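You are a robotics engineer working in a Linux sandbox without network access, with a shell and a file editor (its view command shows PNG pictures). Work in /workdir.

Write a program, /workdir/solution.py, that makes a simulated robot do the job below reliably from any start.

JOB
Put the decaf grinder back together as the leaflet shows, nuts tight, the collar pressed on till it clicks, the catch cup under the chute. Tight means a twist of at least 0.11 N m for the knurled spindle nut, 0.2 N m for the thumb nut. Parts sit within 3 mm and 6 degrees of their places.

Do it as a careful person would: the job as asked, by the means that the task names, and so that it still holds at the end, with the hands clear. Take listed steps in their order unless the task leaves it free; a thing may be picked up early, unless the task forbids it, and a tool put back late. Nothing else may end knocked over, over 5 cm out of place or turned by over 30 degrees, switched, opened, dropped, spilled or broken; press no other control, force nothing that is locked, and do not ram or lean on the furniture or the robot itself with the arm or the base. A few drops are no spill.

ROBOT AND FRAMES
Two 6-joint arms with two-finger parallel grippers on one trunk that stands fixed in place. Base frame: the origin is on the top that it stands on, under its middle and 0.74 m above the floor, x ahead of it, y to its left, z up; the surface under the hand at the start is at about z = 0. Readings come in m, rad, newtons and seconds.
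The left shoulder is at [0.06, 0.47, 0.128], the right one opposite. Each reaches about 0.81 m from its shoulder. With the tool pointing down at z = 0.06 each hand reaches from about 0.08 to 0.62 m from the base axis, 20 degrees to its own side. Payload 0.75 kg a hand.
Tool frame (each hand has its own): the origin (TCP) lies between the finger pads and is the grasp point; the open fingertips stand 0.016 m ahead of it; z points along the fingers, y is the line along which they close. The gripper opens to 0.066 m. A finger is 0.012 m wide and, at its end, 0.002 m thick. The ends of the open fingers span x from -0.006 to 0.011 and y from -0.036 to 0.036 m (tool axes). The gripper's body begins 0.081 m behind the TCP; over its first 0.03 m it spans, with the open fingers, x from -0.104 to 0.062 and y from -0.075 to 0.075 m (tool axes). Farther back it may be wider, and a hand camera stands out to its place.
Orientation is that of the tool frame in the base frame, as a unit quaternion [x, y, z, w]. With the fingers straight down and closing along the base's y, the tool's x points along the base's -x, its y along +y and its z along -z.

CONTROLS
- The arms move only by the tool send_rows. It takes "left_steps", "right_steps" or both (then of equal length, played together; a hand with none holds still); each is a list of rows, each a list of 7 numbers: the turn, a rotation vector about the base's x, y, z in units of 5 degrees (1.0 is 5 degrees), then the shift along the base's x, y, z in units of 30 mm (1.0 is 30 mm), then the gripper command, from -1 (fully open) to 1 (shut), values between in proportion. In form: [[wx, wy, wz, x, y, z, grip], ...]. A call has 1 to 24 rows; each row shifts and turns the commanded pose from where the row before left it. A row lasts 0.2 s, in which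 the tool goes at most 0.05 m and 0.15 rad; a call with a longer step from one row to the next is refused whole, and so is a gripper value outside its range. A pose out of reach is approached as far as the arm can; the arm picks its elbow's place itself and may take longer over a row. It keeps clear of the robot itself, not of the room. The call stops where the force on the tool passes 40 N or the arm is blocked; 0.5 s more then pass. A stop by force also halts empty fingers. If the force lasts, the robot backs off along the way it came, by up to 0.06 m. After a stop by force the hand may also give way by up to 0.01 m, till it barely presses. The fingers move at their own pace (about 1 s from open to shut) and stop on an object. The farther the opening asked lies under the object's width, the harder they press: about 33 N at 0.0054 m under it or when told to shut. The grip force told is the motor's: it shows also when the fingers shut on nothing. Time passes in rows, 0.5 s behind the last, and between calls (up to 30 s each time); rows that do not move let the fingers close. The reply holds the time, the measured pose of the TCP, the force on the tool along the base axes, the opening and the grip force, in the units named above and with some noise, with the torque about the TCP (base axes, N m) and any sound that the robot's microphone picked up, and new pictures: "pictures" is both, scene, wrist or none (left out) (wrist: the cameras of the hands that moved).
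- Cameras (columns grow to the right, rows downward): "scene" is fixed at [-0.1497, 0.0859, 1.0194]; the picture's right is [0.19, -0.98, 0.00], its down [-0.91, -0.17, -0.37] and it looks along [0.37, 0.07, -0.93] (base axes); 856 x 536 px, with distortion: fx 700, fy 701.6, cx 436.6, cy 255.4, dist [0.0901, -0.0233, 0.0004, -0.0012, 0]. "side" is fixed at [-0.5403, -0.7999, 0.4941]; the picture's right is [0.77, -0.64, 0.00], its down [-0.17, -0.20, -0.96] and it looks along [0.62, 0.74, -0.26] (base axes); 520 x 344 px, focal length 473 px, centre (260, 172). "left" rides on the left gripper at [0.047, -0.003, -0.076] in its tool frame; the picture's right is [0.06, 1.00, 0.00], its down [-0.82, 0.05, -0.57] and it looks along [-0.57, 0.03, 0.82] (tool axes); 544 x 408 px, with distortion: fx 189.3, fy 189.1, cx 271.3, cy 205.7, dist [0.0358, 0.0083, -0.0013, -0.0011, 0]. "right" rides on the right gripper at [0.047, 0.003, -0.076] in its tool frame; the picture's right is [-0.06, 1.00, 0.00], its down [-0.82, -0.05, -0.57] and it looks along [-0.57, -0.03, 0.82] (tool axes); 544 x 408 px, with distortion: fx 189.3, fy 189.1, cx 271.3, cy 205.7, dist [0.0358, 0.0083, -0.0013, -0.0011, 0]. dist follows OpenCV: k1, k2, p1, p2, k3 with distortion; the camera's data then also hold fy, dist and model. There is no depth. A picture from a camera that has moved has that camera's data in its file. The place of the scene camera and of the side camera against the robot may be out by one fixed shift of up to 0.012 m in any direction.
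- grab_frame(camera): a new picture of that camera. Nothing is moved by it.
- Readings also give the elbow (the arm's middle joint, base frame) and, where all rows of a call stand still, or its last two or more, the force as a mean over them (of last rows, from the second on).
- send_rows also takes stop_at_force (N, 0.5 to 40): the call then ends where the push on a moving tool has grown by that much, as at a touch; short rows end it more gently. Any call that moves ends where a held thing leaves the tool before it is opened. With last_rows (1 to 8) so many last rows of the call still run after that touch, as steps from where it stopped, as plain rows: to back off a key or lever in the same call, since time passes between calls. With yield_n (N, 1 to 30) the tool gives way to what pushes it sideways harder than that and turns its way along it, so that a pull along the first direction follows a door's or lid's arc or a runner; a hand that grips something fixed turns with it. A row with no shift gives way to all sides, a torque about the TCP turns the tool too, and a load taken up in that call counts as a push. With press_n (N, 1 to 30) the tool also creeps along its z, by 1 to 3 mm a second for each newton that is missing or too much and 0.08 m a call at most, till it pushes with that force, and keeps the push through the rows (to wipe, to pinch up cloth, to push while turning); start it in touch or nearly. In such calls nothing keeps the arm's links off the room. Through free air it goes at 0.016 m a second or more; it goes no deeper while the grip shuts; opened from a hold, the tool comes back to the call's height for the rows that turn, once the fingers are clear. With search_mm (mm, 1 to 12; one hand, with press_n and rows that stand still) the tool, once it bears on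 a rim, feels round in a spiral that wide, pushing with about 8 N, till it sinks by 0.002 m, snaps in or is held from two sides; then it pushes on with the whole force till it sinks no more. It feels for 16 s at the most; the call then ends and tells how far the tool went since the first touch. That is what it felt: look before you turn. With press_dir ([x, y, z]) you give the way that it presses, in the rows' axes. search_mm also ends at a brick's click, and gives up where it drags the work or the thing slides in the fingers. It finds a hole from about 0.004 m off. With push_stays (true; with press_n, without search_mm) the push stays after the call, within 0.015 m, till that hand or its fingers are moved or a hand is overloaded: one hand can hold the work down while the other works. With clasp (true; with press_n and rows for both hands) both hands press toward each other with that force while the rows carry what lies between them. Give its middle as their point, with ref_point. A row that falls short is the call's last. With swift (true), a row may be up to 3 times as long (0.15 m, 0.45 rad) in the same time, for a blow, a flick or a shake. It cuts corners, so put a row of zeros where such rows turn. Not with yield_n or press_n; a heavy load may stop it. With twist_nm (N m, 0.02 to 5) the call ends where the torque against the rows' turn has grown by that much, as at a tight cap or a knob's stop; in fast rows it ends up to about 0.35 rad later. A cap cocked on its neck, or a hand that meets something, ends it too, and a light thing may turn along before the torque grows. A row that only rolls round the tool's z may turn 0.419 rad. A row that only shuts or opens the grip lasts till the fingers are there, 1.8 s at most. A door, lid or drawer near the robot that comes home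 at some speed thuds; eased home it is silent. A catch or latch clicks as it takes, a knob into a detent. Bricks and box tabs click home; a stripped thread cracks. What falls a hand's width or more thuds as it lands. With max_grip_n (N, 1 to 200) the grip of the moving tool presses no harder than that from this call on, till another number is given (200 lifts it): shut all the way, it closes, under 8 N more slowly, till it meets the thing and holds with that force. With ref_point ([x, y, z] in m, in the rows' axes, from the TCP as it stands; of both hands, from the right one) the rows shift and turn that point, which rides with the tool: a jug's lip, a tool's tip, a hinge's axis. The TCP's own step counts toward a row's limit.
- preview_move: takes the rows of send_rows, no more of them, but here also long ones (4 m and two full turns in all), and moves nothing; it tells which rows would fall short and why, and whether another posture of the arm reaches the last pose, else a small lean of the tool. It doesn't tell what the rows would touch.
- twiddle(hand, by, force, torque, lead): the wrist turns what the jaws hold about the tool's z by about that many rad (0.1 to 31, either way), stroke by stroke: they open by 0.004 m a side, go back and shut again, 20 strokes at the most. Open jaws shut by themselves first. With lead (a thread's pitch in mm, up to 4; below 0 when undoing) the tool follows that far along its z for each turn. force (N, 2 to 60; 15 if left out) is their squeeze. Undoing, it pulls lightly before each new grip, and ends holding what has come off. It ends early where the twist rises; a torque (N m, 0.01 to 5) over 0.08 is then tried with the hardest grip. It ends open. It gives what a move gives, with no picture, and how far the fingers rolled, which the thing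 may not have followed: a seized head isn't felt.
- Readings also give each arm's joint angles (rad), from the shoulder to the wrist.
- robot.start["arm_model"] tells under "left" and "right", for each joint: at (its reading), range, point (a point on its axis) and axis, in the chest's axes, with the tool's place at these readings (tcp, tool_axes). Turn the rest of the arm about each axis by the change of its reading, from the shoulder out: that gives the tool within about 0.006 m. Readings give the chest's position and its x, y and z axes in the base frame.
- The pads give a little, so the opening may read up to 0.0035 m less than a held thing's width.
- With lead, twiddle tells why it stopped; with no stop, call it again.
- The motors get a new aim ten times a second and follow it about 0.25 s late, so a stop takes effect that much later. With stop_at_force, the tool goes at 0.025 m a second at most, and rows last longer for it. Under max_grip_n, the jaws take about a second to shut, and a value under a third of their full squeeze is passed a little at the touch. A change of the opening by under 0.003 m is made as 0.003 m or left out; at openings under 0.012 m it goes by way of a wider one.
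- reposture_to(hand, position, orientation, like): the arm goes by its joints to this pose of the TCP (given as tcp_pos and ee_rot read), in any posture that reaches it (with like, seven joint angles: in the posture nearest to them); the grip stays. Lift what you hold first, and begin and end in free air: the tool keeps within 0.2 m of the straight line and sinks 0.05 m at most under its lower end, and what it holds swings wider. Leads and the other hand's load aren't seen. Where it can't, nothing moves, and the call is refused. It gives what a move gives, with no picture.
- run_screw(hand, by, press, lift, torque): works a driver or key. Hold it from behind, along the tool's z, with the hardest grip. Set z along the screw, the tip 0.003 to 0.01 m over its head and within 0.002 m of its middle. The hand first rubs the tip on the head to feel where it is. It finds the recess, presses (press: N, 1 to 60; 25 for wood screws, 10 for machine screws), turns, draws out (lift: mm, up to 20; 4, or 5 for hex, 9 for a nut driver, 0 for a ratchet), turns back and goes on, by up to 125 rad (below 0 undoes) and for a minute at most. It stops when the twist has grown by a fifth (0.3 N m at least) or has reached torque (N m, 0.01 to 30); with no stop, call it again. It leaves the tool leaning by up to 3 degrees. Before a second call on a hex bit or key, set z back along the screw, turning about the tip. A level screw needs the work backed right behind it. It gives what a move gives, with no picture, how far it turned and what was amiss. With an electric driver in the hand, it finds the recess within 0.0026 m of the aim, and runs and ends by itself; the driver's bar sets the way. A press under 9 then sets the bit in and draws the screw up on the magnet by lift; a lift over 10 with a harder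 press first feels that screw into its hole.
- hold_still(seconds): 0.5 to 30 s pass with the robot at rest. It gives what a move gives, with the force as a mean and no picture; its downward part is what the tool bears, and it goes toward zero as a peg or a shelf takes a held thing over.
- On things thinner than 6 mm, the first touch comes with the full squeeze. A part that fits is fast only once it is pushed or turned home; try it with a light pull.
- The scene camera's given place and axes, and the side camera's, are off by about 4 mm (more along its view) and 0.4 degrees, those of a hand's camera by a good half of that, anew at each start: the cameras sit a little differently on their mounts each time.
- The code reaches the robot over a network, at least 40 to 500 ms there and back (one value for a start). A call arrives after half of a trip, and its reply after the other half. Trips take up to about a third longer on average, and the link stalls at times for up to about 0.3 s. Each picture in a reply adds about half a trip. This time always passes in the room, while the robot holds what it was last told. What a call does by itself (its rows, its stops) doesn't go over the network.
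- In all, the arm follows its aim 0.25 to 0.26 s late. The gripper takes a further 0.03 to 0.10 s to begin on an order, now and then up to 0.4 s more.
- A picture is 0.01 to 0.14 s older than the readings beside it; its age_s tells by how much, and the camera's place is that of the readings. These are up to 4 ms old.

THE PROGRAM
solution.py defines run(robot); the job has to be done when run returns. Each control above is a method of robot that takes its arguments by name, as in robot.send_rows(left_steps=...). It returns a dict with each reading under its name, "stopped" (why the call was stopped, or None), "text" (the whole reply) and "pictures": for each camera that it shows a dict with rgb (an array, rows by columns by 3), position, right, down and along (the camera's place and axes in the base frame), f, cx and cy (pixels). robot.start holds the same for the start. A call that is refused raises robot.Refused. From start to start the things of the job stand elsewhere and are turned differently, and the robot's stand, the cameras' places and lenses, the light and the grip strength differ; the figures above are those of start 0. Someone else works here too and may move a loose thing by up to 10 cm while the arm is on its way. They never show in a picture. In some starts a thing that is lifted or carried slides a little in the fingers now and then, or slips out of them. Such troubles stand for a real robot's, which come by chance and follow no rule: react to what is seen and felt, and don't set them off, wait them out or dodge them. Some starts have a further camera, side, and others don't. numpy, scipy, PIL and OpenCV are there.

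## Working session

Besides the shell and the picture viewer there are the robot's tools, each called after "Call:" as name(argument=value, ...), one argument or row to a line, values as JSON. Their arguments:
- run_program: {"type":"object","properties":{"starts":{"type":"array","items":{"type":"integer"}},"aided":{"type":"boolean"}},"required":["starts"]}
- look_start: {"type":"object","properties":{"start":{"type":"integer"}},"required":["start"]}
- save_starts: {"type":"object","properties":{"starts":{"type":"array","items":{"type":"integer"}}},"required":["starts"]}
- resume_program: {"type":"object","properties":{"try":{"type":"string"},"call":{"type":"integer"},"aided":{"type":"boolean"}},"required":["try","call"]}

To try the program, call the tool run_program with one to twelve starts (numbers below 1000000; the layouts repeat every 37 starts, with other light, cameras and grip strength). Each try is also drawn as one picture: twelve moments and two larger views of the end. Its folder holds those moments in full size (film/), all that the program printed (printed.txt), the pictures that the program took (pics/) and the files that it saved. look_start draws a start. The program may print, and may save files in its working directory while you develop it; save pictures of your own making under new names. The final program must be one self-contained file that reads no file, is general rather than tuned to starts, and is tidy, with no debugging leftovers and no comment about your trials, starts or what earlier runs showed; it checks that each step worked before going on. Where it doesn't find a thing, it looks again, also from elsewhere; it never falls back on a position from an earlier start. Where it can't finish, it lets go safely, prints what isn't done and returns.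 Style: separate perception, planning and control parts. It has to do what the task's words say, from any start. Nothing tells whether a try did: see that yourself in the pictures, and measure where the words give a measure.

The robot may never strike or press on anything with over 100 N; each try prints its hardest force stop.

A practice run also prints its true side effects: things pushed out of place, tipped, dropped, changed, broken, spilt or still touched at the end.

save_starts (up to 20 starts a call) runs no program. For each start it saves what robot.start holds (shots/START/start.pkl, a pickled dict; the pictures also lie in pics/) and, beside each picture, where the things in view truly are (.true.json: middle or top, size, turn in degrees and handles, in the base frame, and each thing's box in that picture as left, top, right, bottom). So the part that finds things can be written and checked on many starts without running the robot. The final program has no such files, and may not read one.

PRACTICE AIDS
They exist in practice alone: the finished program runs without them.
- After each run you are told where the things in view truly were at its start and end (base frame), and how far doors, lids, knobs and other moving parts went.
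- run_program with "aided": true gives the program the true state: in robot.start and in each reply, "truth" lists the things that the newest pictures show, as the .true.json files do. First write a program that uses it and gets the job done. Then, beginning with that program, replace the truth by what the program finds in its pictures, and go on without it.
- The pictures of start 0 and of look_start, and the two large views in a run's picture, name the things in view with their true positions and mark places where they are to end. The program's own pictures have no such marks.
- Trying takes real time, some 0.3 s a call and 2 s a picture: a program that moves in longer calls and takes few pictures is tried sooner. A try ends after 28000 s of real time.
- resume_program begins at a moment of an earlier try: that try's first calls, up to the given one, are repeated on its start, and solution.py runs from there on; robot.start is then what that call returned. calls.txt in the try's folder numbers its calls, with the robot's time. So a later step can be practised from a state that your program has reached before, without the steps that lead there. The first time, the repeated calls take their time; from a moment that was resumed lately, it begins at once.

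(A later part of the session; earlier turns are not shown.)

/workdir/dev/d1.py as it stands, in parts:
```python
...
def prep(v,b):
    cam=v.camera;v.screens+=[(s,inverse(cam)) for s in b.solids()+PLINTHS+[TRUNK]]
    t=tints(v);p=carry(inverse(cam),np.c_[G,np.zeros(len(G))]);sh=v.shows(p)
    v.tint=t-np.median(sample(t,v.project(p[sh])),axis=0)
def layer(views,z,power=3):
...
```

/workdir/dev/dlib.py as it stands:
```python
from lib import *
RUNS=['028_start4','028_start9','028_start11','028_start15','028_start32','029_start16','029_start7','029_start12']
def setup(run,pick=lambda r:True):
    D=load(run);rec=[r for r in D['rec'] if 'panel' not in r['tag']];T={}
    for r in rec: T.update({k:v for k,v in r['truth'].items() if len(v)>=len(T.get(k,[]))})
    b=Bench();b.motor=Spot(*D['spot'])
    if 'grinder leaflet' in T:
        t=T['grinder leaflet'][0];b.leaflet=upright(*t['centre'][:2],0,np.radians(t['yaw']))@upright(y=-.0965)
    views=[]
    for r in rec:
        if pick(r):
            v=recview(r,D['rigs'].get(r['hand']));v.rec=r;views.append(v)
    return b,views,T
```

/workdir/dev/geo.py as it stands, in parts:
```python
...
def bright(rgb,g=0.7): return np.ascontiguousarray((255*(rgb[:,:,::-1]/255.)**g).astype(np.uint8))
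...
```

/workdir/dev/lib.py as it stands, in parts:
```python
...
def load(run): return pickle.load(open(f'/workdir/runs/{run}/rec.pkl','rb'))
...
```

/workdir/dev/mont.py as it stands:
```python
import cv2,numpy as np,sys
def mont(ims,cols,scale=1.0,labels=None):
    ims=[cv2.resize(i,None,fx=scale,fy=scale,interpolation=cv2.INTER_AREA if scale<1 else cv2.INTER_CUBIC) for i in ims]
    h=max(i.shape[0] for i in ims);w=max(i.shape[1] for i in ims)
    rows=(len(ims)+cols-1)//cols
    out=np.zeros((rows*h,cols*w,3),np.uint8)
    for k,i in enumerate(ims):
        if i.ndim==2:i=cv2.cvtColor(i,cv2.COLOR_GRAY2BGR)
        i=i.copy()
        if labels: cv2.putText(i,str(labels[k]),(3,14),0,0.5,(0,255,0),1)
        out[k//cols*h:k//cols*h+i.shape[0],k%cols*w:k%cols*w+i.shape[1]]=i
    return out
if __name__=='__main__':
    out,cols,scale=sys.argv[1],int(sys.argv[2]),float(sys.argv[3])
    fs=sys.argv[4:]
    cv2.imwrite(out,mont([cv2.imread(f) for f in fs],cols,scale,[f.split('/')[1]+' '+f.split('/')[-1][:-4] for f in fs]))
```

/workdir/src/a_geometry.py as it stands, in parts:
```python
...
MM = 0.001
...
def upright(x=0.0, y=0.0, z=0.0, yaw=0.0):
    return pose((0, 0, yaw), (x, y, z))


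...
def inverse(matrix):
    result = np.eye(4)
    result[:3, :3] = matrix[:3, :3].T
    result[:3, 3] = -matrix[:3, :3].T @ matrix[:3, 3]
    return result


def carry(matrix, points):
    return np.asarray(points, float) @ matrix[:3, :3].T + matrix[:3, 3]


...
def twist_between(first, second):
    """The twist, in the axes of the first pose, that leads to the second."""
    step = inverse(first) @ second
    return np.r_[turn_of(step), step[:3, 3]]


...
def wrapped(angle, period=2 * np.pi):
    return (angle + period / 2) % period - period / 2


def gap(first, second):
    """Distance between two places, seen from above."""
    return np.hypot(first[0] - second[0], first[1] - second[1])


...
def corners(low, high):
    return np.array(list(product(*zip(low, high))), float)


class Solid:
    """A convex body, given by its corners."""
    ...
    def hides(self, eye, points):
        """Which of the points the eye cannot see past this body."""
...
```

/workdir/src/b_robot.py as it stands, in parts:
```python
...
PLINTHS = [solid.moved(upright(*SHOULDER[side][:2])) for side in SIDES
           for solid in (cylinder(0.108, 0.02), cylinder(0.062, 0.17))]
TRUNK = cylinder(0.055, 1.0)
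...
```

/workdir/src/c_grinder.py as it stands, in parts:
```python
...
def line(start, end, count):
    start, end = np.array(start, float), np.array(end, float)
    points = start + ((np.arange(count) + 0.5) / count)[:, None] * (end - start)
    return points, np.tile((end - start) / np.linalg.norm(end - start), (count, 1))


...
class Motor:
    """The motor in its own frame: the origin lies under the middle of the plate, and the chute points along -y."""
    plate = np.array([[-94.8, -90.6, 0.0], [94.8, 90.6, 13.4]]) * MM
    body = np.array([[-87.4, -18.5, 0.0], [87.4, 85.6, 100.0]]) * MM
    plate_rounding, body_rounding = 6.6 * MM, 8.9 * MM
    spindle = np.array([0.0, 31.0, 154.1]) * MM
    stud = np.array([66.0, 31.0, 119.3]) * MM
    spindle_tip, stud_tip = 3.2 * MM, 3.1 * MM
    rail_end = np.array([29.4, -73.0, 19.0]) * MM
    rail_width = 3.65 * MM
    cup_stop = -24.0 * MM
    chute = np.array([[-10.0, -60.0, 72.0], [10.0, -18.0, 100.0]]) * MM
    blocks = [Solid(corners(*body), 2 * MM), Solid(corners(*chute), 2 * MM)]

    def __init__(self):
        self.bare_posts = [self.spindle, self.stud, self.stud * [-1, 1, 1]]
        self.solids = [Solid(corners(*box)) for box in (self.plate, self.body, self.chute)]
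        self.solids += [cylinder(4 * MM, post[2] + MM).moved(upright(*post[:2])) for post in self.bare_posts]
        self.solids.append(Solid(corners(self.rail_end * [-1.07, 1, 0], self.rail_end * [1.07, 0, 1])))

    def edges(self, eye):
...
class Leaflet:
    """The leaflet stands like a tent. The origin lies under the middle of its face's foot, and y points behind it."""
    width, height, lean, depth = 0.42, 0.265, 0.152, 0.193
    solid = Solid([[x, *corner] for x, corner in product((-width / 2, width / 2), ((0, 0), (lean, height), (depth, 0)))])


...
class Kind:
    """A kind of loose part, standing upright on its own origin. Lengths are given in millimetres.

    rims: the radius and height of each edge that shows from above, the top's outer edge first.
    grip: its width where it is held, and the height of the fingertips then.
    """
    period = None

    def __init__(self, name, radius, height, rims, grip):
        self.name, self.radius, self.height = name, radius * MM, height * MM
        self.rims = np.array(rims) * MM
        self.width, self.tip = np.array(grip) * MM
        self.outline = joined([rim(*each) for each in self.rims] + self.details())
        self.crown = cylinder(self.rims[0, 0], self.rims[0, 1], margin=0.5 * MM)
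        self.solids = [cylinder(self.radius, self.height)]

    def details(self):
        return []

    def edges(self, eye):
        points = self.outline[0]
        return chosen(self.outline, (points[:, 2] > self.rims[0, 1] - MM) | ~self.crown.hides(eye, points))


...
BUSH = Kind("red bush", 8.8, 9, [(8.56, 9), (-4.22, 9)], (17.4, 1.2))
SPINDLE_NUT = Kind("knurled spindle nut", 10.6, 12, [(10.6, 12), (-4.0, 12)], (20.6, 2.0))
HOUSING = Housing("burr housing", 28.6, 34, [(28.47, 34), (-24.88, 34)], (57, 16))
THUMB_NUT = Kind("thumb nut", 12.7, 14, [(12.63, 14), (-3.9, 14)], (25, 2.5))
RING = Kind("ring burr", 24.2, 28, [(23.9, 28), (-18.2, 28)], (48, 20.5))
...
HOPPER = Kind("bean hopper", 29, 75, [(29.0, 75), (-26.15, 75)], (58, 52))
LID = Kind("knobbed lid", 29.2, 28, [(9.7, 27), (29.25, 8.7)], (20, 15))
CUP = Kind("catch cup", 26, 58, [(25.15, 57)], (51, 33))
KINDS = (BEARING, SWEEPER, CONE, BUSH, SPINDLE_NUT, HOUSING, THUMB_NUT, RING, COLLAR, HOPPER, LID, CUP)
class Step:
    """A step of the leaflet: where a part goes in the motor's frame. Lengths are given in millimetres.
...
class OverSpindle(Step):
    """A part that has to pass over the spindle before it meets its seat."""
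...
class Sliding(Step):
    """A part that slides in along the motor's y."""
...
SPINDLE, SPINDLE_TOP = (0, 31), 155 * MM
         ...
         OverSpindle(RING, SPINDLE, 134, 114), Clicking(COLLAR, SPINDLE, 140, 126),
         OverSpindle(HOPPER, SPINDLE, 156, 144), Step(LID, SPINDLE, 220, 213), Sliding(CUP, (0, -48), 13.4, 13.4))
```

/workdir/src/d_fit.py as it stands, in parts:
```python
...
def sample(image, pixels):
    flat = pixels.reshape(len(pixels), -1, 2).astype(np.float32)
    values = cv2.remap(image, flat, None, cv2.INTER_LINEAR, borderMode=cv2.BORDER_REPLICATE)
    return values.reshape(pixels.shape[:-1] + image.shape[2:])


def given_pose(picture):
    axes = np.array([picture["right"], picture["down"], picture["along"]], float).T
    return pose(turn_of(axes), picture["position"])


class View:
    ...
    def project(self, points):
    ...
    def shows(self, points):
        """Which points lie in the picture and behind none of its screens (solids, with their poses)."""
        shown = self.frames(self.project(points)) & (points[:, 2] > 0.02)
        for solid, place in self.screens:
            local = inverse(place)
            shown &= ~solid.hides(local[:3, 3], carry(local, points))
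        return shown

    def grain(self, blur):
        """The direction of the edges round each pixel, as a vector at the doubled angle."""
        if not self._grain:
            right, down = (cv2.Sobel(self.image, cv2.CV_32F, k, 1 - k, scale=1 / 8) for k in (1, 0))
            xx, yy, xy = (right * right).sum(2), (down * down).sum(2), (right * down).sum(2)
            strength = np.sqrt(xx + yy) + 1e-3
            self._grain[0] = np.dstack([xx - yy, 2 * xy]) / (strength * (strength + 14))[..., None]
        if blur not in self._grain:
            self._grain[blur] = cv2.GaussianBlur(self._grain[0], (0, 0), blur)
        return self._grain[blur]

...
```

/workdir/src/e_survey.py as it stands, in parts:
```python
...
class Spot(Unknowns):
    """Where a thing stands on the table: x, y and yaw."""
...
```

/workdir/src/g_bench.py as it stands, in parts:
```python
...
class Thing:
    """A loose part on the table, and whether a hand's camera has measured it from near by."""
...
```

View /workdir/dev/v/a.png

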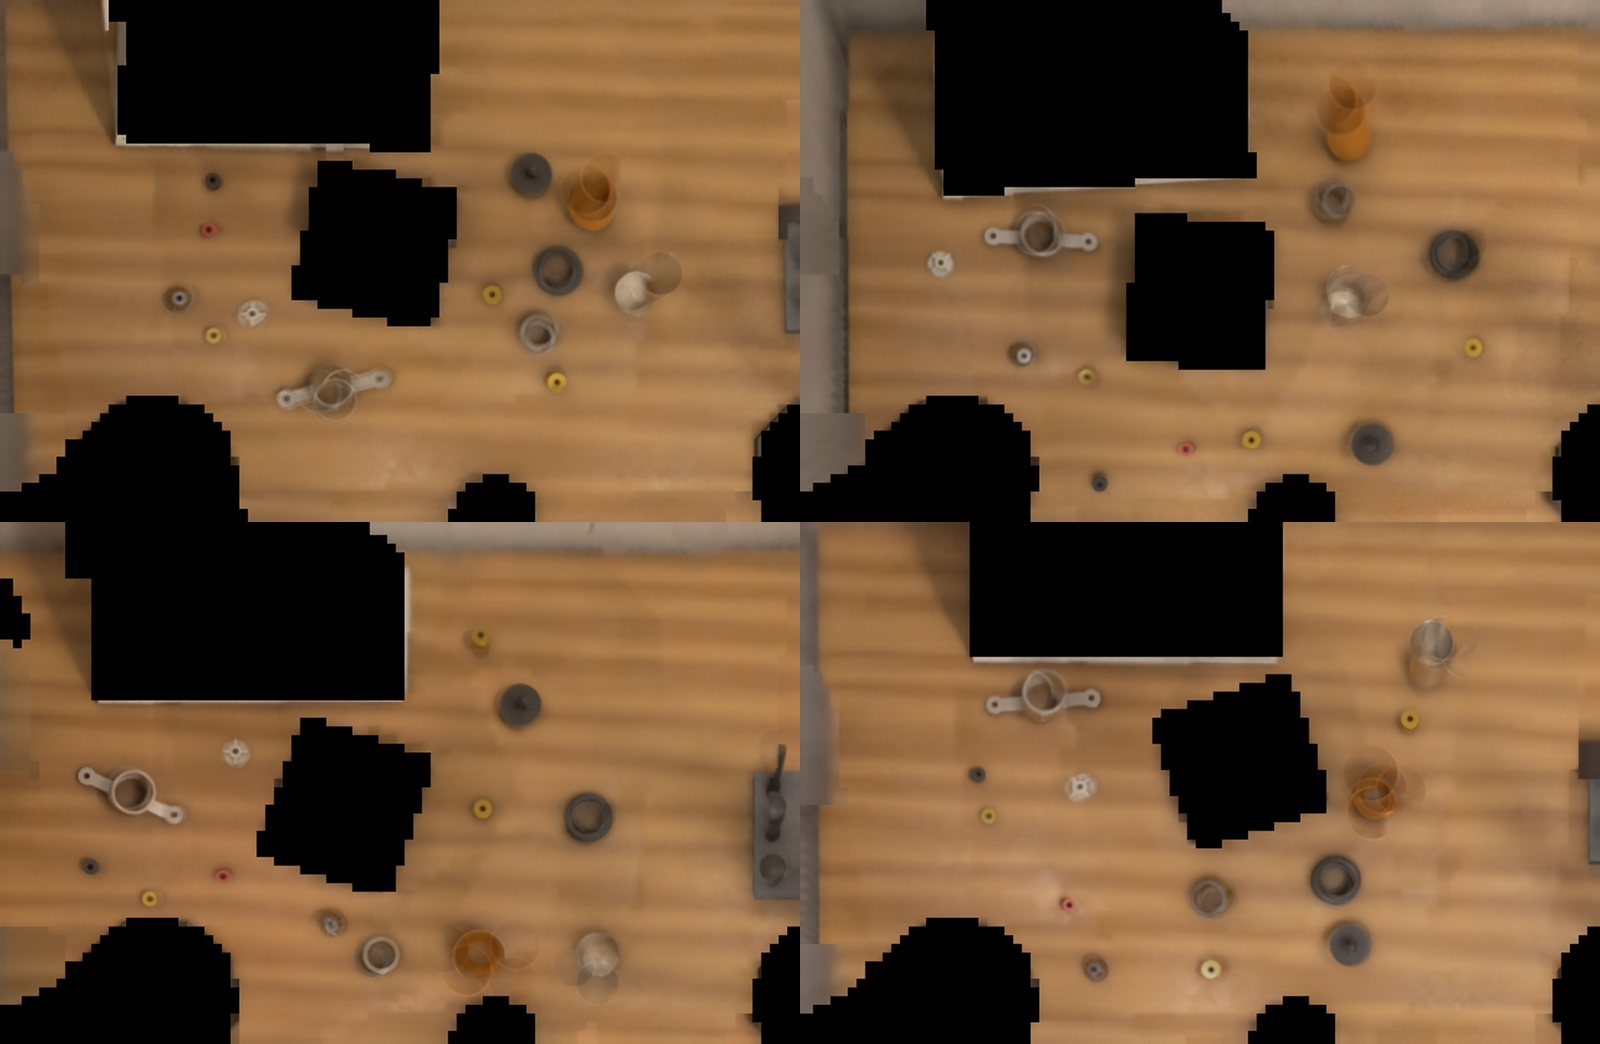

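```bash
cd /workdir/dev && cat > d2.py <<'E'
from d1 import *
def ringk(r):
    n=int(abs(r)/CELL)+3;x,y=np.mgrid[-n:n+1,-n:n+1]*CELL;d=np.hypot(x,y)+1e-9
    w=np.clip(1-np.abs(d-abs(r))/CELL,0,1);w/=w.sum()
    return w*(x*x-y*y)/d**2,w*2*x*y/d**2
def annk(a,b):
    n=int(b/CELL)+2;x,y=np.mgrid[-n:n+1,-n:n+1]*CELL;d=np.hypot(x,y)
    w=np.clip(.5+(d-a)/CELL,0,1)*np.clip(.5+(b-d)/CELL,0,1);return w/w.sum()
def f2(a,k): return cv2.filter2D(a,-1,k.astype(np.float32),borderType=cv2.BORDER_CONSTANT)
out={}
for run in RUNS:
    b,V,T=setup(run,lambda r:r['hand']!='scene')
    for v in V: prep(v,b)
    Ls={z:layer(V,z*.004) for z in {round(z/.004) for k in KINDS for z in k.rims[:,1]}}
    out[run]=({z:(L[...,:5].astype(np.float16),W.astype(np.float16)) for z,(L,W) in Ls.items()},T)
pickle.dump(out,open('/tmp/layers.pkl','wb'))
E
python3 d2.py && cat > d3.py <<'E'
from lib import *
CELL=.002;LOW=np.array([0.,-.42])
exec(open('d2.py').read().split('out={}')[0].split('\n',1)[1])
out=pickle.load(open('/tmp/layers.pkl','rb'))
for k in KINDS:
    print(k.name)
    for run,(Ls,T) in out.items():
        lay=lambda z:Ls[round(z/.004)][0].astype(np.float32)
        E=[sum(f2(lay(z)[...,3+i],kk) for i,kk in enumerate(ringk(r))) for r,z in k.rims]
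        inner=-k.rims[1,0] if len(k.rims)>1 and k.rims[1,0]<0 else 0
        C=f2(lay(k.rims[0,1])[...,:3],annk(inner,k.rims[0,0]))
        S=np.mean(E,0)
        for t in T[k.name]:
            i,j=np.round((np.array(t['centre'][:2])-LOW)/CELL).astype(int);w=S[i-3:i+4,j-3:j+4];a,c=np.unravel_index(w.argmax(),w.shape);i+=a-3;j+=c-3
            print('  ',np.array([e[i,j] for e in E]),C[i,j],(a-3,c-3).__repr__().replace('np.int64',''),end='')
        print(end='' if RUNS.index(run)%2==0 else '\n') if 0 else print(end='\n' if list(out).index(run)%2 else '')
E
python3 d3.py
```

```text
brass bearing
   [0.57 0.7 ] [ 0.17 -0.07  0.37] ((0), (3))   [0.42 0.61] [-0.09 -0.07  0.42] ((1), (1))
   [0.51 0.7 ] [ 0.09 -0.07  0.38] ((1), (-1))   [0.44 0.69] [-0.03 -0.06  0.38] ((-1), (-1))
   [0.52 0.67] [ 0.08 -0.1   0.39] ((0), (0))   [0.43 0.32] [ 0.21 -0.1   0.28] ((-3), (3))
   [0.46 0.69] [-0.28 -0.01  0.54] ((-2), (1))   [0.39 0.65] [-0.19 -0.03  0.47] ((0), (0))
sweeper
   [0.35 0.73 0.49] [ 0.38 -0.27 -0.39] ((1), (3))   [0.22 0.74 0.57] [ 0.35 -0.27 -0.35] ((1), (1))
   [0.33 0.74 0.54] [ 0.29 -0.27 -0.38] ((0), (-2))   [0.27 0.69 0.53] [ 0.34 -0.27 -0.39] ((-1), (-1))
   [0.31 0.54 0.54] [ 0.4  -0.28 -0.41] ((0), (0))   [0.32 0.58 0.45] [ 0.29 -0.26 -0.37] ((-3), (2))
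   [0.28 0.75 0.56] [ 0.36 -0.26 -0.36] ((-2), (0))   [0.33 0.78 0.57] [ 0.37 -0.27 -0.39] ((1), (0))
cone burr
   [0.6  0.71] [-0.12 -0.25 -0.39] ((0), (2))   [0.66 0.74] [ 0.18 -0.26 -0.41] ((0), (2))
   [0.55 0.76] [-0.1  -0.26 -0.43] ((1), (-2))   [0.49 0.62] [-0.27 -0.23 -0.4 ] ((0), (0))
   [0.64 0.78] [-0.   -0.24 -0.41] ((0), (0))   [0.42 0.46] [-0.25 -0.22 -0.35] ((-3), (2))
   [0.5  0.64] [-0.28 -0.23 -0.37] ((-1), (2))   [0.61 0.73] [-0.28 -0.23 -0.38] ((0), (1))
red bush
   [0.41 0.63] [-0.65  0.49 -0.25] ((0), (3))   [0.46 0.68] [-0.4   0.48 -0.3 ] ((1), (2))
   [0.45 0.66] [-0.57  0.47 -0.3 ] ((1), (-1))   [0.4  0.58] [-0.27  0.3  -0.32] ((-1), (-1))
   [0.42 0.55] [-0.54  0.48 -0.3 ] ((0), (0))   [0.32 0.37] [-0.49  0.36 -0.27] ((-3), (3))
   [0.46 0.67] [-0.29  0.35 -0.33] ((0), (0))   [0.44 0.61] [-0.46  0.44 -0.31] ((0), (1))
knurled spindle nut
   [0.37 0.03] [-0.99 -0.16 -0.28] ((0), (3))   [0.58 0.46] [-0.73 -0.21 -0.36] ((1), (1))
   [0.51 0.49] [-0.79 -0.19 -0.32] ((2), (-2))   [0.56 0.39] [-0.79 -0.16 -0.3 ] ((-2), (-1))
   [0.55 0.6 ] [-0.62 -0.19 -0.34] ((0), (-1))   [ 0.34 -0.  ] [-0.67 -0.16 -0.29] ((-3), (2))
   [0.53 0.44] [-0.9  -0.18 -0.3 ] ((-2), (0))   [0.54 0.58] [-0.61 -0.21 -0.36] ((0), (0))
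burr housing
   [0.59 0.63] [ 0.17 -0.22 -0.35] ((2), (2))   [0.58 0.65] [-0.11 -0.22 -0.34] ((1), (2))
   [0.61 0.69] [ 0.14 -0.23 -0.34] ((2), (-1))   [0.55 0.58] [-0.12 -0.18 -0.3 ] ((0), (0))
   [0.65 0.7 ] [ 0.01 -0.22 -0.34] ((1), (0))   [0.55 0.63] [ 0.1  -0.22 -0.36] ((-3), (2))
   [0.57 0.64] [ 0.17 -0.23 -0.37] ((1), (1))   [0.56 0.66] [-0.01 -0.22 -0.35] ((0), (1))
thumb nut
   [0.36 0.16] [ 0.16 -0.05  0.38] ((3), (3))   [0.35 0.49] [-0.03 -0.05  0.49] ((3), (3))   [0.48 0.66] [ 0.18 -0.05  0.41] ((1), (2))   [0.42 0.57] [ 0.09 -0.05  0.45] ((0), (2))
   [0.5  0.61] [ 0.03 -0.04  0.5 ] ((1), (-2))   [0.2  0.39] [-0.12 -0.02  0.37] ((-1), (-2))   [0.49 0.38] [ 0.27 -0.17  0.07] ((0), (0))   [0.43 0.65] [ 0.03 -0.03  0.46] ((-1), (0))
   [0.62 0.73] [ 0.32 -0.07  0.45] ((0), (1))   [0.44 0.67] [ 0.01 -0.05  0.47] ((0), (1))   [0.31 0.56] [-0.11 -0.02  0.48] ((-3), (3))   [0.54 0.58] [ 0.27 -0.06  0.42] ((-1), (2))
   [0.47 0.56] [ 0.13 -0.05  0.43] ((1), (1))   [0.53 0.58] [ 0.31 -0.09  0.38] ((1), (2))   [0.49 0.63] [ 0.06 -0.03  0.5 ] ((-1), (0))   [0.3  0.59] [-0.11 -0.01  0.45] ((-1), (0))
ring burr
   [0.58 0.67] [ 0.17 -0.25 -0.43] ((3), (3))   [0.51 0.67] [-0.08 -0.23 -0.4 ] ((1), (2))
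   [0.62 0.71] [ 0.09 -0.27 -0.43] ((2), (-2))   [0.57 0.67] [-0.16 -0.24 -0.42] ((-2), (-1))
   [0.58 0.69] [-0.08 -0.24 -0.41] ((0), (1))   [0.45 0.6 ] [-0.18 -0.22 -0.39] ((-2), (2))
   [0.53 0.7 ] [-0.05 -0.24 -0.41] ((0), (2))   [0.62 0.69] [ 0.11 -0.25 -0.42] ((-2), (1))
grind collar
   [0.33 0.3  0.45] [-0.6  -0.24 -0.42] ((3), (2))   [0.41 0.35 0.43] [-0.63 -0.21 -0.38] ((0), (1))
   [0.38 0.37 0.5 ] [-0.49 -0.24 -0.42] ((1), (0))   [0.47 0.5  0.57] [-0.46 -0.24 -0.42] ((-2), (0))
   [0.4  0.38 0.56] [-0.7  -0.23 -0.42] ((0), (0))   [0.38 0.38 0.58] [-0.52 -0.24 -0.42] ((-2), (1))
   [0.38 0.37 0.5 ] [-0.45 -0.23 -0.4 ] ((0), (1))   [0.48 0.43 0.51] [-0.8  -0.24 -0.41] ((-1), (1))
bean hopper
   [0.45 0.61] [-0.13  0.18  0.3 ] ((3), (3))   [0.37 0.61] [-0.15  0.16  0.25] ((0), (2))
   [0.54 0.69] [-0.09  0.15  0.16] ((1), (-1))   [0.52 0.71] [-0.08  0.14  0.11] ((-1), (0))
   [0.48 0.64] [-0.05  0.16  0.28] ((-1), (1))   [0.36 0.46] [-0.22  0.1   0.09] ((-2), (3))
   [0.38 0.62] [-0.17  0.15  0.2 ] ((1), (1))   [0.46 0.65] [-0.13  0.19  0.33] ((0), (1))
knobbed lid
   [0.16 0.35] [-0.7  -0.27 -0.44] ((3), (3))   [0.26 0.6 ] [-0.6  -0.29 -0.49] ((1), (1))
   [0.29 0.57] [-0.71 -0.27 -0.43] ((0), (-2))   [0.27 0.62] [-0.58 -0.28 -0.48] ((-1), (0))
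   [0.25 0.58] [-0.54 -0.28 -0.48] ((0), (0))   [0.23 0.56] [-0.71 -0.27 -0.46] ((-2), (2))
   [0.29 0.59] [-0.66 -0.28 -0.46] ((0), (3))   [0.32 0.62] [-0.57 -0.3  -0.48] ((-1), (1))
catch cup
   [0.51] [ 0.1  -0.24 -0.38] ((3), (3))   [0.58] [ 0.06 -0.25 -0.37] ((0), (2))
   [0.55] [-0.02 -0.25 -0.38] ((1), (0))   [0.56] [-0.25 -0.23 -0.36] ((0), (1))
   [0.47] [-0.36 -0.2  -0.33] ((1), (0))   [0.59] [ 0.36 -0.27 -0.4 ] ((-1), (2))
   [0.54] [ 0.16 -0.25 -0.38] ((1), (2))   [0.47] [ 0.04 -0.24 -0.36] ((-1), (1))
```

```bash
cd /workdir/dev && cat > d4.py <<'E'
import d1
from d1 import *
d1.LOW=np.array([-.15,-.75]);d1.N=(88,132)
d1.G=np.stack(np.meshgrid(*[d1.LOW[k]+CELL*((np.arange(d1.N[k])+.5)*K-.5) for k in (0,1)],indexing='ij'),-1).reshape(-1,2)
ims=[]
for run in RUNS[:6]:
    b,V,T=setup(run)
    for v in V: prep(v,b)
    L,W=layer(V,0);im=bright(L[::-1,::-1,5:8].clip(0,255));h,w=im.shape[:2]
    for x in np.arange(0,.9,.1): r=int(h-(x-d1.LOW[0])/CELL);cv2.line(im,(0,r),(w,r),(0,255,0) if abs(x-.7)<.01 else (90,90,90))
    for y in np.arange(-.7,.81,.1): c=int(w-(y-d1.LOW[1])/CELL);cv2.line(im,(c,0),(c,h),(0,255,0) if abs(y-.7)<.01 or abs(y+.4)<.01 else (90,90,90))
    ims.append(im)
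cv2.imwrite('v/a.png',mont(ims,2,.9))
E
python3 d4.py
```

```text
(no output)
```

View /workdir/dev/v/a.png

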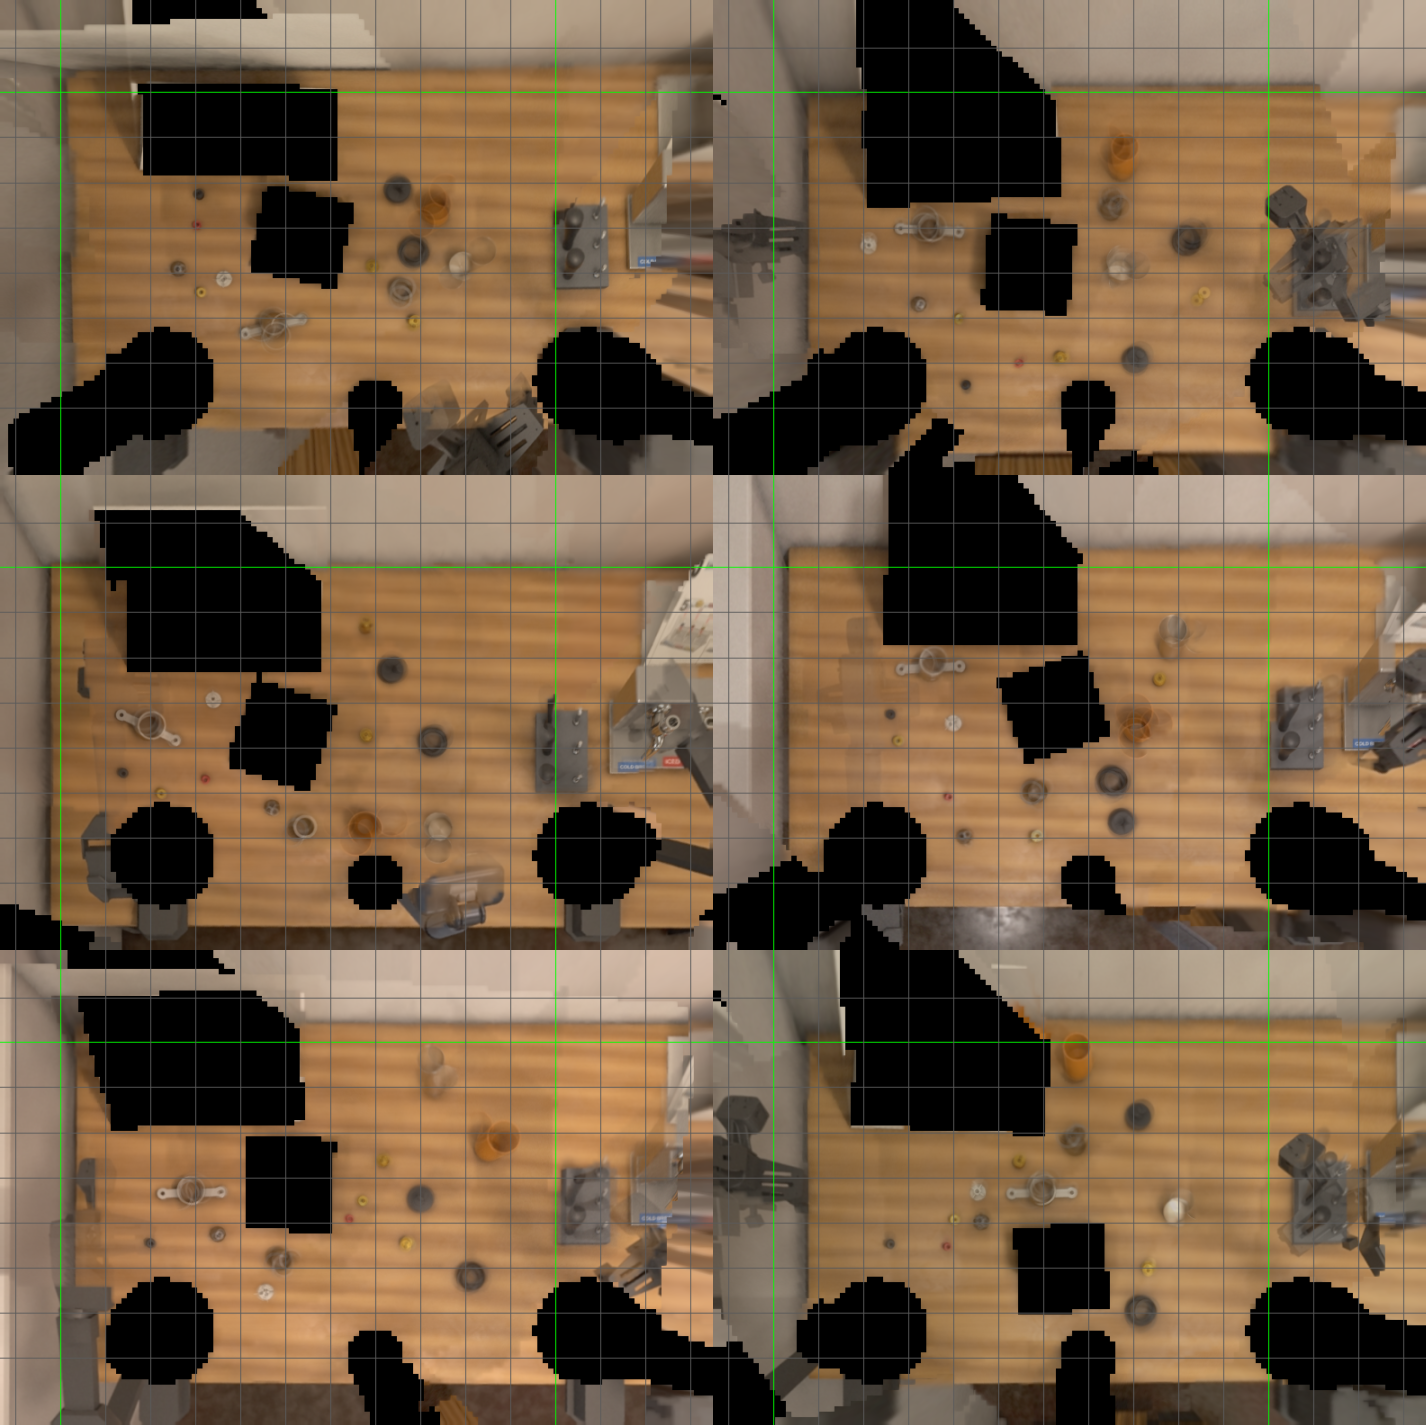

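```bash
cd /workdir && cat > src/f_overhead.py <<'E'


# ======================================================================================================================
# Perception: the whole bench from above
# ======================================================================================================================

class Overhead:
    """Many views laid together: level slices through the room, as they would look from straight above.

    A tint is the logarithm of green, of red over green and of green over blue, each less that of the bench's wood.
    """
    CELL, LOW, PATCHES, PATCH = 0.002, np.array([-0.02, -0.5]), (68, 110), 6
    TINT_SPREAD = np.array([0.45, 0.12, 0.2])

    def __init__(self, views, solids):
        self.views, self.solids, self._slices = views, solids, {}
        middles = (np.moveaxis(np.indices(self.PATCHES), 0, -1).reshape(-1, 2) + 0.5) * self.PATCH - 0.5
        self.middles = self.place_of(middles)
        self.woods = []
        for view in views:
            pixels, weights = self._sight(view, 0.0)
            self.woods.append(np.median(sample(view.image, pixels[weights >= 0.05 * weights.max()]), axis=0))

    def place_of(self, cell):
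        return self.LOW + self.CELL * np.asarray(cell)

    def _sight(self, view, height):
        """Where a view has the middle of each patch, and a weight that grows with how sharply it is seen."""
        camera, points = view.camera, np.c_[self.middles, np.full(len(self.middles), height)]
        local = carry(inverse(camera), points)
        shown = view.shows(local)
        for solid in self.solids:
            shown[shown] = ~solid.hides(camera[:3, 3], points[shown])
        sharpness = view.focal[0] * MM * (camera[2, 3] - height) / np.linalg.norm(local, axis=1) / np.maximum(local[:, 2], 0.02)
        shown = cv2.erode(shown.reshape(self.PATCHES).astype(np.uint8), np.ones((3, 3)))
        return view.project(local).reshape(*self.PATCHES, 2), shown * sharpness.reshape(self.PATCHES) ** 3

    def slice(self, height):
        """The tints and the grain of edges at a height, and which cells are seen at all."""
        level = round(height / 0.004)
        if level not in self._slices:
            sums, total = 0.0, 1e-9
            for view, wood in zip(self.views, self.woods):
                pixels, weights = (cv2.resize(each.astype(np.float32), None, fx=self.PATCH, fy=self.PATCH)
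                                   for each in self._sight(view, level * 0.004))
                image = sample(view.image, pixels)
                sums = sums + weights[..., None] * np.dstack([(image + 8) / (wood + 8), grain_of(image)])
                total = total + weights
            seen, means = total > 0.002, sums / total[..., None]
            tints = np.log(np.where(seen[..., None], means[..., :3], 1)) @ np.float32([[0, 1, 0], [1, -1, 1], [0, 0, -1]])
            self._slices[level] = tints, means[..., 3:], seen
        return self._slices[level]

    def _offsets(self, reach):
        count = int(reach / self.CELL) + 3
        return np.mgrid[-count:count + 1, -count:count + 1] * self.CELL

    def _likeness(self, tints, tint):
        return np.exp(-0.5 * np.square((tints - tint) / self.TINT_SPREAD).sum(axis=-1)).astype(np.float32)

    def peaks(self, scores, count):
        """The best few scores that lie apart, each with its place."""
        cells = np.argwhere((scores == cv2.dilate(scores, np.ones((15, 15)))) & (scores > 0.02))
        return sorted(((scores[tuple(cell)], self.place_of(cell)) for cell in cells), key=lambda peak: -peak[0])[:count]

    def standing(self, kind):
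        """For each cell, how much it looks like the place of an upright part of this kind."""
        edges = 0.0
        for radius, height in kind.rims:
            x, y = self._offsets(abs(radius))
            square = x * x + y * y + 1e-12
            ring = np.clip(1 - np.abs(np.sqrt(square) - abs(radius)) / self.CELL, 0, 1) / square
            grain = self.slice(height)[1] / np.float32((ring * square).sum())
            edges += weighed(grain[..., 0], ring * (y * y - x * x)) + weighed(grain[..., 1], ring * 2 * x * y)
        outer, top = kind.rims[0]
        hole = max(0.0, -kind.rims[:2, 0].min())
        distance = np.hypot(*self._offsets(outer))
        face = np.clip(0.5 + (distance - hole) / self.CELL, 0, 1) * np.clip(0.5 + (outer - distance) / self.CELL, 0, 1)
        return edges / len(kind.rims) * (0.2 + 0.8 * self._likeness(weighed(self.slice(top)[0], face / face.sum()), kind.tint))

    def housing_yaw(self, place):
        reach, radius, height = HOUSING.ear
        yaws = np.arange(0, np.pi, 0.02)
        along = np.outer([-1, 1], np.linspace(0.6 * reach, reach + 0.7 * radius, 9)).ravel()
        cells = (place + along[None, :, None] * np.c_[np.cos(yaws), np.sin(yaws)][:, None] - self.LOW) / self.CELL
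        metal = cv2.GaussianBlur(self._likeness(self.slice(height)[0], HOUSING.tint), (0, 0), 3)
        return yaws[sample(metal, cells[..., ::-1]).sum(axis=1).argmax()]

    def motor_places(self):
        green = self._likeness(self.slice(Motor.body[1, 2] / 2)[0] * [0.6, 2.5, 1], np.multiply(Motor.tint, [0.6, 2.5, 1]))
        return [place for _, place in self.peaks(cv2.GaussianBlur(green, (0, 0), 0.06 / self.CELL), 2)]

    def leaflet(self):
        """The leaflet's pose, found by the foot of its face, where paper meets wood; None if that does not show."""
        tints, _, seen = self.slice(0.0)
        paper = (self._likeness(tints, Leaflet.tint) - self._likeness(tints, 0.0)) * seen
        x, y = self._offsets(0.75 * Leaflet.width)
        found = []
        for yaw in -np.pi / 2 + np.arange(-0.6, 0.61, 0.03):
            along, behind = np.abs(x * np.cos(yaw) + y * np.sin(yaw)), y * np.cos(yaw) - x * np.sin(yaw)
            band = (np.abs(behind) < 0.012) & (along < 0.7 * Leaflet.width)
            margin = band & (behind > 0) & (along < Leaflet.width / 2)
            pattern = margin / margin.sum() - (band & ~margin) / (band & ~margin).sum()
            found += [(score, upright(*place, yaw=yaw)) for score, place in self.peaks(weighed(paper, pattern), 1)]
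        score, place = max(found, key=lambda pair: pair[0], default=(0.0, None))
        self.last = score
        return place if score > 0.6 else None

    def clutter(self, height=0.13):
        """Solids for the walls beyond the bench's far and left edges, and for all that covers much of its wood."""
        tints, _, seen = self.slice(0.0)
        wood = seen & (self._likeness(tints * [0.5, 1, 1], 0.0) > 0.3)
        far, left = (np.flatnonzero(wood.sum(axis) > 0.15 * seen.sum(axis) + 10).max() for axis in (1, 0))
        x, y = self.place_of((far, left))
        solids = [Solid(corners((x, -1, 0), (x + 1, 1, 1))), Solid(corners((-1, y, 0), (1, y + 1, 1)))]
        covered = cv2.morphologyEx((seen & ~wood)[:far - 8, :left - 8].astype(np.uint8), cv2.MORPH_OPEN, np.ones((9, 9)))
        for contour in cv2.findContours(covered, cv2.RETR_EXTERNAL, cv2.CHAIN_APPROX_SIMPLE)[0]:
            if cv2.contourArea(contour) * self.CELL ** 2 > 0.004:
                outline = self.place_of(cv2.boxPoints(cv2.minAreaRect(contour))[:, ::-1])
                solids.append(Solid([[*corner, z] for corner in outline for z in (0, height)]))
        return solids


def weighed(image, pattern):
    return cv2.filter2D(image, -1, pattern.astype(np.float32), borderType=cv2.BORDER_CONSTANT)
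E
python3 - <<'E'
import re
p='src/d_fit.py';s=open(p).read()
s=s.replace('''def given_pose(picture):''','''def grain_of(image):
    """The direction of the edge at each pixel, as a vector at the doubled angle; it is short where the edge is faint."""
    right, down = (cv2.Sobel(image, cv2.CV_32F, k, 1 - k, scale=1 / 8) for k in (1, 0))
    xx, yy, xy = (np.einsum("ijk,ijk->ij", *pair) for pair in ((right, right), (down, down), (right, down)))
    strength = np.sqrt(xx + yy) + 1e-3
    return np.dstack([xx - yy, 2 * xy]) / (strength * (strength + 14))[..., None]


def given_pose(picture):''')
a=s.index('        """The direction of the edges round each pixel');b=s.index('        if blur not in self._grain:')
s=s[:a]+'''        if not self._grain:
            self._grain[0] = grain_of(self.image)
'''+s[b:]
open(p,'w').write(s)
p='src/c_grinder.py';s=open(p).read()
T={'BEARING':(0,-.07,.41),'SWEEPER':(.35,-.27,-.38),'CONE':(-.14,-.24,-.39),'BUSH':(-.46,.42,-.3),'SPINDLE_NUT':(-.76,-.18,-.32),'HOUSING':(.04,-.22,-.34),'THUMB_NUT':(.1,-.05,.43),'RING':(0,-.24,-.41),'COLLAR':(-.58,-.23,-.41),'HOPPER':(-.13,.16,.22),'LID':(-.63,-.28,-.47),'CUP':(0,-.24,-.37)}
for k,t in T.items(): s=re.sub(r'(?m)^(%s = .*)\)$'%k,lambda m:m.group(1)+', '+str(t)+')',s)
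s=s.replace('rims, grip):','rims, grip, tint):').replace("        self.width, self.tip = np.array(grip) * MM\n","        self.width, self.tip = np.array(grip) * MM\n        self.tint = tint\n")
s=s.replace("    grip: its width where it is held, and the height of the fingertips then.\n","    grip: its width where it is held, and the height of the fingertips then.\n    tint: the colour of its top, as Overhead measures it.\n")
s=s.replace("    cup_stop = -24.0 * MM\n","    cup_stop = -24.0 * MM\n    tint = (-0.35, -0.36, -0.41)\n")
s=s.replace("0.265, 0.152, 0.193\n","0.265, 0.152, 0.193\n    tint = (0.45, -0.27, -0.37)\n")
s=s.replace("OverSpindle(HOPPER, SPINDLE, 156, 144), Step(LID, SPINDLE, 220, 213), Sliding(CUP, (0, -48), 13.4, 13.4))","OverSpindle(HOPPER, SPINDLE, 156, 145), Step(LID, SPINDLE, 220, 213), Sliding(CUP, (0, -54.5), 12, 12))")
open(p,'w').write(s)
E
cd dev; cat > d5.py <<'E'
from dlib import *
for run in RUNS:
    b,V,T=setup(run,lambda r:r['hand']!='scene');tl=b.leaflet;b.leaflet=None;t0=time.time()
    o=Overhead(V,b.solids()+PLINTHS+[TRUNK]);b.leaflet=o.leaflet();t1=time.time()
    print(run,'leaflet',round(o.last,2),None if b.leaflet is None else (twist_between(tl,b.leaflet)[[3,4,2]]*1000).round(),f'{t1-t0:.1f}s')
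    o=Overhead(V,b.solids()+PLINTHS+[TRUNK]);line=''
    for k in KINDS:
        P=o.peaks(o.standing(k),8);tr=[t['centre'] for t in T[k.name]]
        good=[s for s,p in P if any(gap(p,c)<.015 for c in tr)];bad=[(s,p) for s,p in P if not any(gap(p,c)<.015 for c in tr)]
        who=min(((gap(bad[0][1],t['centre']),n) for n,L in T.items() for t in L))
        line+=f"{k.name.split()[-1][:5]} {min(good) if len(good)==len(tr) else 0:.2f}/{bad[0][0]:.2f}{who[1].split()[-1][:3]}{who[0]*1000:.0f} "
        if k is HOUSING: line+=f"(yaw {wrapped(o.housing_yaw(P[0][1])-np.radians(T[k.name][0]['yaw']),np.pi):.2f}) "
    print('  ',line,f'{time.time()-t1:.1f}s')
    b.things=[Thing(k,Spot(*t['centre'][:2],np.radians(t['yaw']))) for k in KINDS for t in T[k.name]]
    print('  ',[np.r_[s.points.min(0)[:2],s.points.max(0)[:2]] for s in Overhead(V,b.solids()+PLINTHS+[TRUNK]).clutter()].__repr__().replace('array',''))
E
python3 d5.py
```

```text
028_start4 leaflet 1.33 [-10.   3.   5.] 1.5s
   beari 0.49/0.31nut8 sweep 0.52/0.41hou68 burr 0.64/0.32han68 bush 0.43/0.12bea5 nut 0.45/0.25bur5 housi 0.57/0.22bur16 (yaw 0.00) nut 0.33/0.20bea5 burr 0.62/0.19hou6 colla 0.39/0.21bur15 hoppe 0.54/0.06col14 lid 0.38/0.19han20 cup 0.54/0.36nut102  6.1s
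   [([ 0.75, -1.  ,  1.75,  1.  ]), ([-1.  ,  0.68,  1.  ,  1.68]), ([ 0.26, -0.5 ,  0.45, -0.4 ])]
028_start9 leaflet 1.26 [ -1.   3. -10.] 1.4s
   beari 0.44/0.36nut5 sweep 0.49/0.37bur1 burr 0.48/0.31hou68 bush 0.56/0.10bea4 nut 0.49/0.17hou64 housi 0.61/0.16col5 (yaw 0.02) nut 0.48/0.19bea5 burr 0.57/0.21hou4 colla 0.37/0.26hou4 hoppe 0.49/0.10col25 lid 0.43/0.15han59 cup 0.57/0.23hou102  6.5s
   [([ 0.69, -1.  ,  1.69,  1.  ]), ([-1.  ,  0.62,  1.  ,  1.62]), ([ 0.2 , -0.5 ,  0.38, -0.45])]
028_start11 leaflet 1.34 [2. 4. 0.] 1.6s
   beari 0.53/0.32nut3 sweep 0.53/0.39hou68 burr 0.62/0.42hou64 bush 0.55/0.11bea4 nut 0.50/0.16hou64 housi 0.61/0.22col5 (yaw 0.01) nut 0.25/0.30bea5 burr 0.59/0.21hou3 colla 0.41/0.28hou0 hoppe 0.57/0.08hop48 lid 0.41/0.16han27 cup 0.53/0.28hou128  6.6s
   [([ 0.69, -1.  ,  1.69,  1.  ]), ([-1.  ,  0.72,  1.  ,  1.72]), ([ 0.2 , -0.47,  0.38, -0.36])]
028_start15 leaflet 1.22 [ -0.  -1. -13.] 1.6s
   beari 0.49/0.35nut2 sweep 0.47/0.30hou64 burr 0.52/0.40hou72 bush 0.29/0.10bea4 nut 0.46/0.32bur2 housi 0.53/0.29col5 (yaw 0.02) nut 0.09/0.29bea4 burr 0.60/0.23col6 colla 0.50/0.24bur3 hoppe 0.56/0.07cup18 lid 0.45/0.20han30 cup 0.46/0.25hou65  6.7s
   [([ 0.74, -1.  ,  1.74,  1.  ]), ([-1.  ,  0.67,  1.  ,  1.67]), ([ 0.25, -0.5 ,  0.43, -0.41])]
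028_start32 leaflet 1.44 [ 2.  2. -5.] 1.6s
   beari 0.50/0.31nut2 sweep 0.45/0.48hou66 burr 0.64/0.31nut0 bush 0.49/0.12hou66 nut 0.52/0.19han34 housi 0.67/0.18col4 (yaw -0.01) nut 0.53/0.21bea1 burr 0.63/0.20hou5 colla 0.43/0.28hou3 hoppe 0.54/0.10hop50 lid 0.41/0.20han30 cup 0.33/0.24lea184  6.4s
   [([ 0.74, -1.  ,  1.74,  1.  ]), ([-1.  ,  0.67,  1.  ,  1.67]), ([ 0.25, -0.5 ,  0.43, -0.4 ])]
029_start16 leaflet 1.46 [-6. -6. 22.] 1.6s
   beari 0.28/0.36nut4 sweep 0.41/0.40hou62 burr 0.54/0.31nut12 bush 0.37/0.11bea9 nut 0.43/0.23han3 housi 0.58/0.23col7 (yaw 0.01) nut 0.39/0.17bea13 burr 0.48/0.26cup9 colla 0.44/0.25lid17 hoppe 0.31/0.11hop57 lid 0.38/0.14han5 cup 0.43/0.28lea200  6.5s
   [([ 0.74, -1.  ,  1.74,  1.  ]), ([-1.  ,  0.63,  1.  ,  1.63]), ([ 0.25, -0.5 ,  0.44, -0.45])]
029_start7 leaflet 1.21 [-7.  1.  0.] 1.5s
   beari 0.38/0.37nut2 sweep 0.52/0.33nut65 burr 0.57/0.23nut58 bush 0.54/0.12hou66 nut 0.48/0.23bur6 housi 0.55/0.23col4 (yaw -0.04) nut 0.45/0.29bea6 burr 0.61/0.26hou3 colla 0.41/0.21hou3 hoppe 0.48/0.07nut35 lid 0.43/0.16han6 cup 0.51/0.22bea120  6.0s
   [([ 0.74, -1.  ,  1.74,  1.  ]), ([-1.  ,  0.63,  1.  ,  1.63]), ([ 0.25, -0.5 ,  0.44, -0.45])]
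029_start12 leaflet 1.19 [5. 4. 0.] 1.3s
   beari 0.46/0.35nut4 sweep 0.55/0.38hou64 burr 0.67/0.43hou61 bush 0.51/0.11hou66 nut 0.51/0.35bur2 housi 0.61/0.29bur5 (yaw -0.01) nut 0.41/0.21bea2 burr 0.60/0.23hou4 colla 0.43/0.25hou4 hoppe 0.52/0.06hou17 lid 0.45/0.19han15 cup 0.48/0.23bur148  5.6s
   [([ 0.7, -1. ,  1.7,  1. ]), ([-1.  ,  0.77,  1.  ,  1.77]), ([ 0.17, -0.42,  0.39, -0.3 ])]
```

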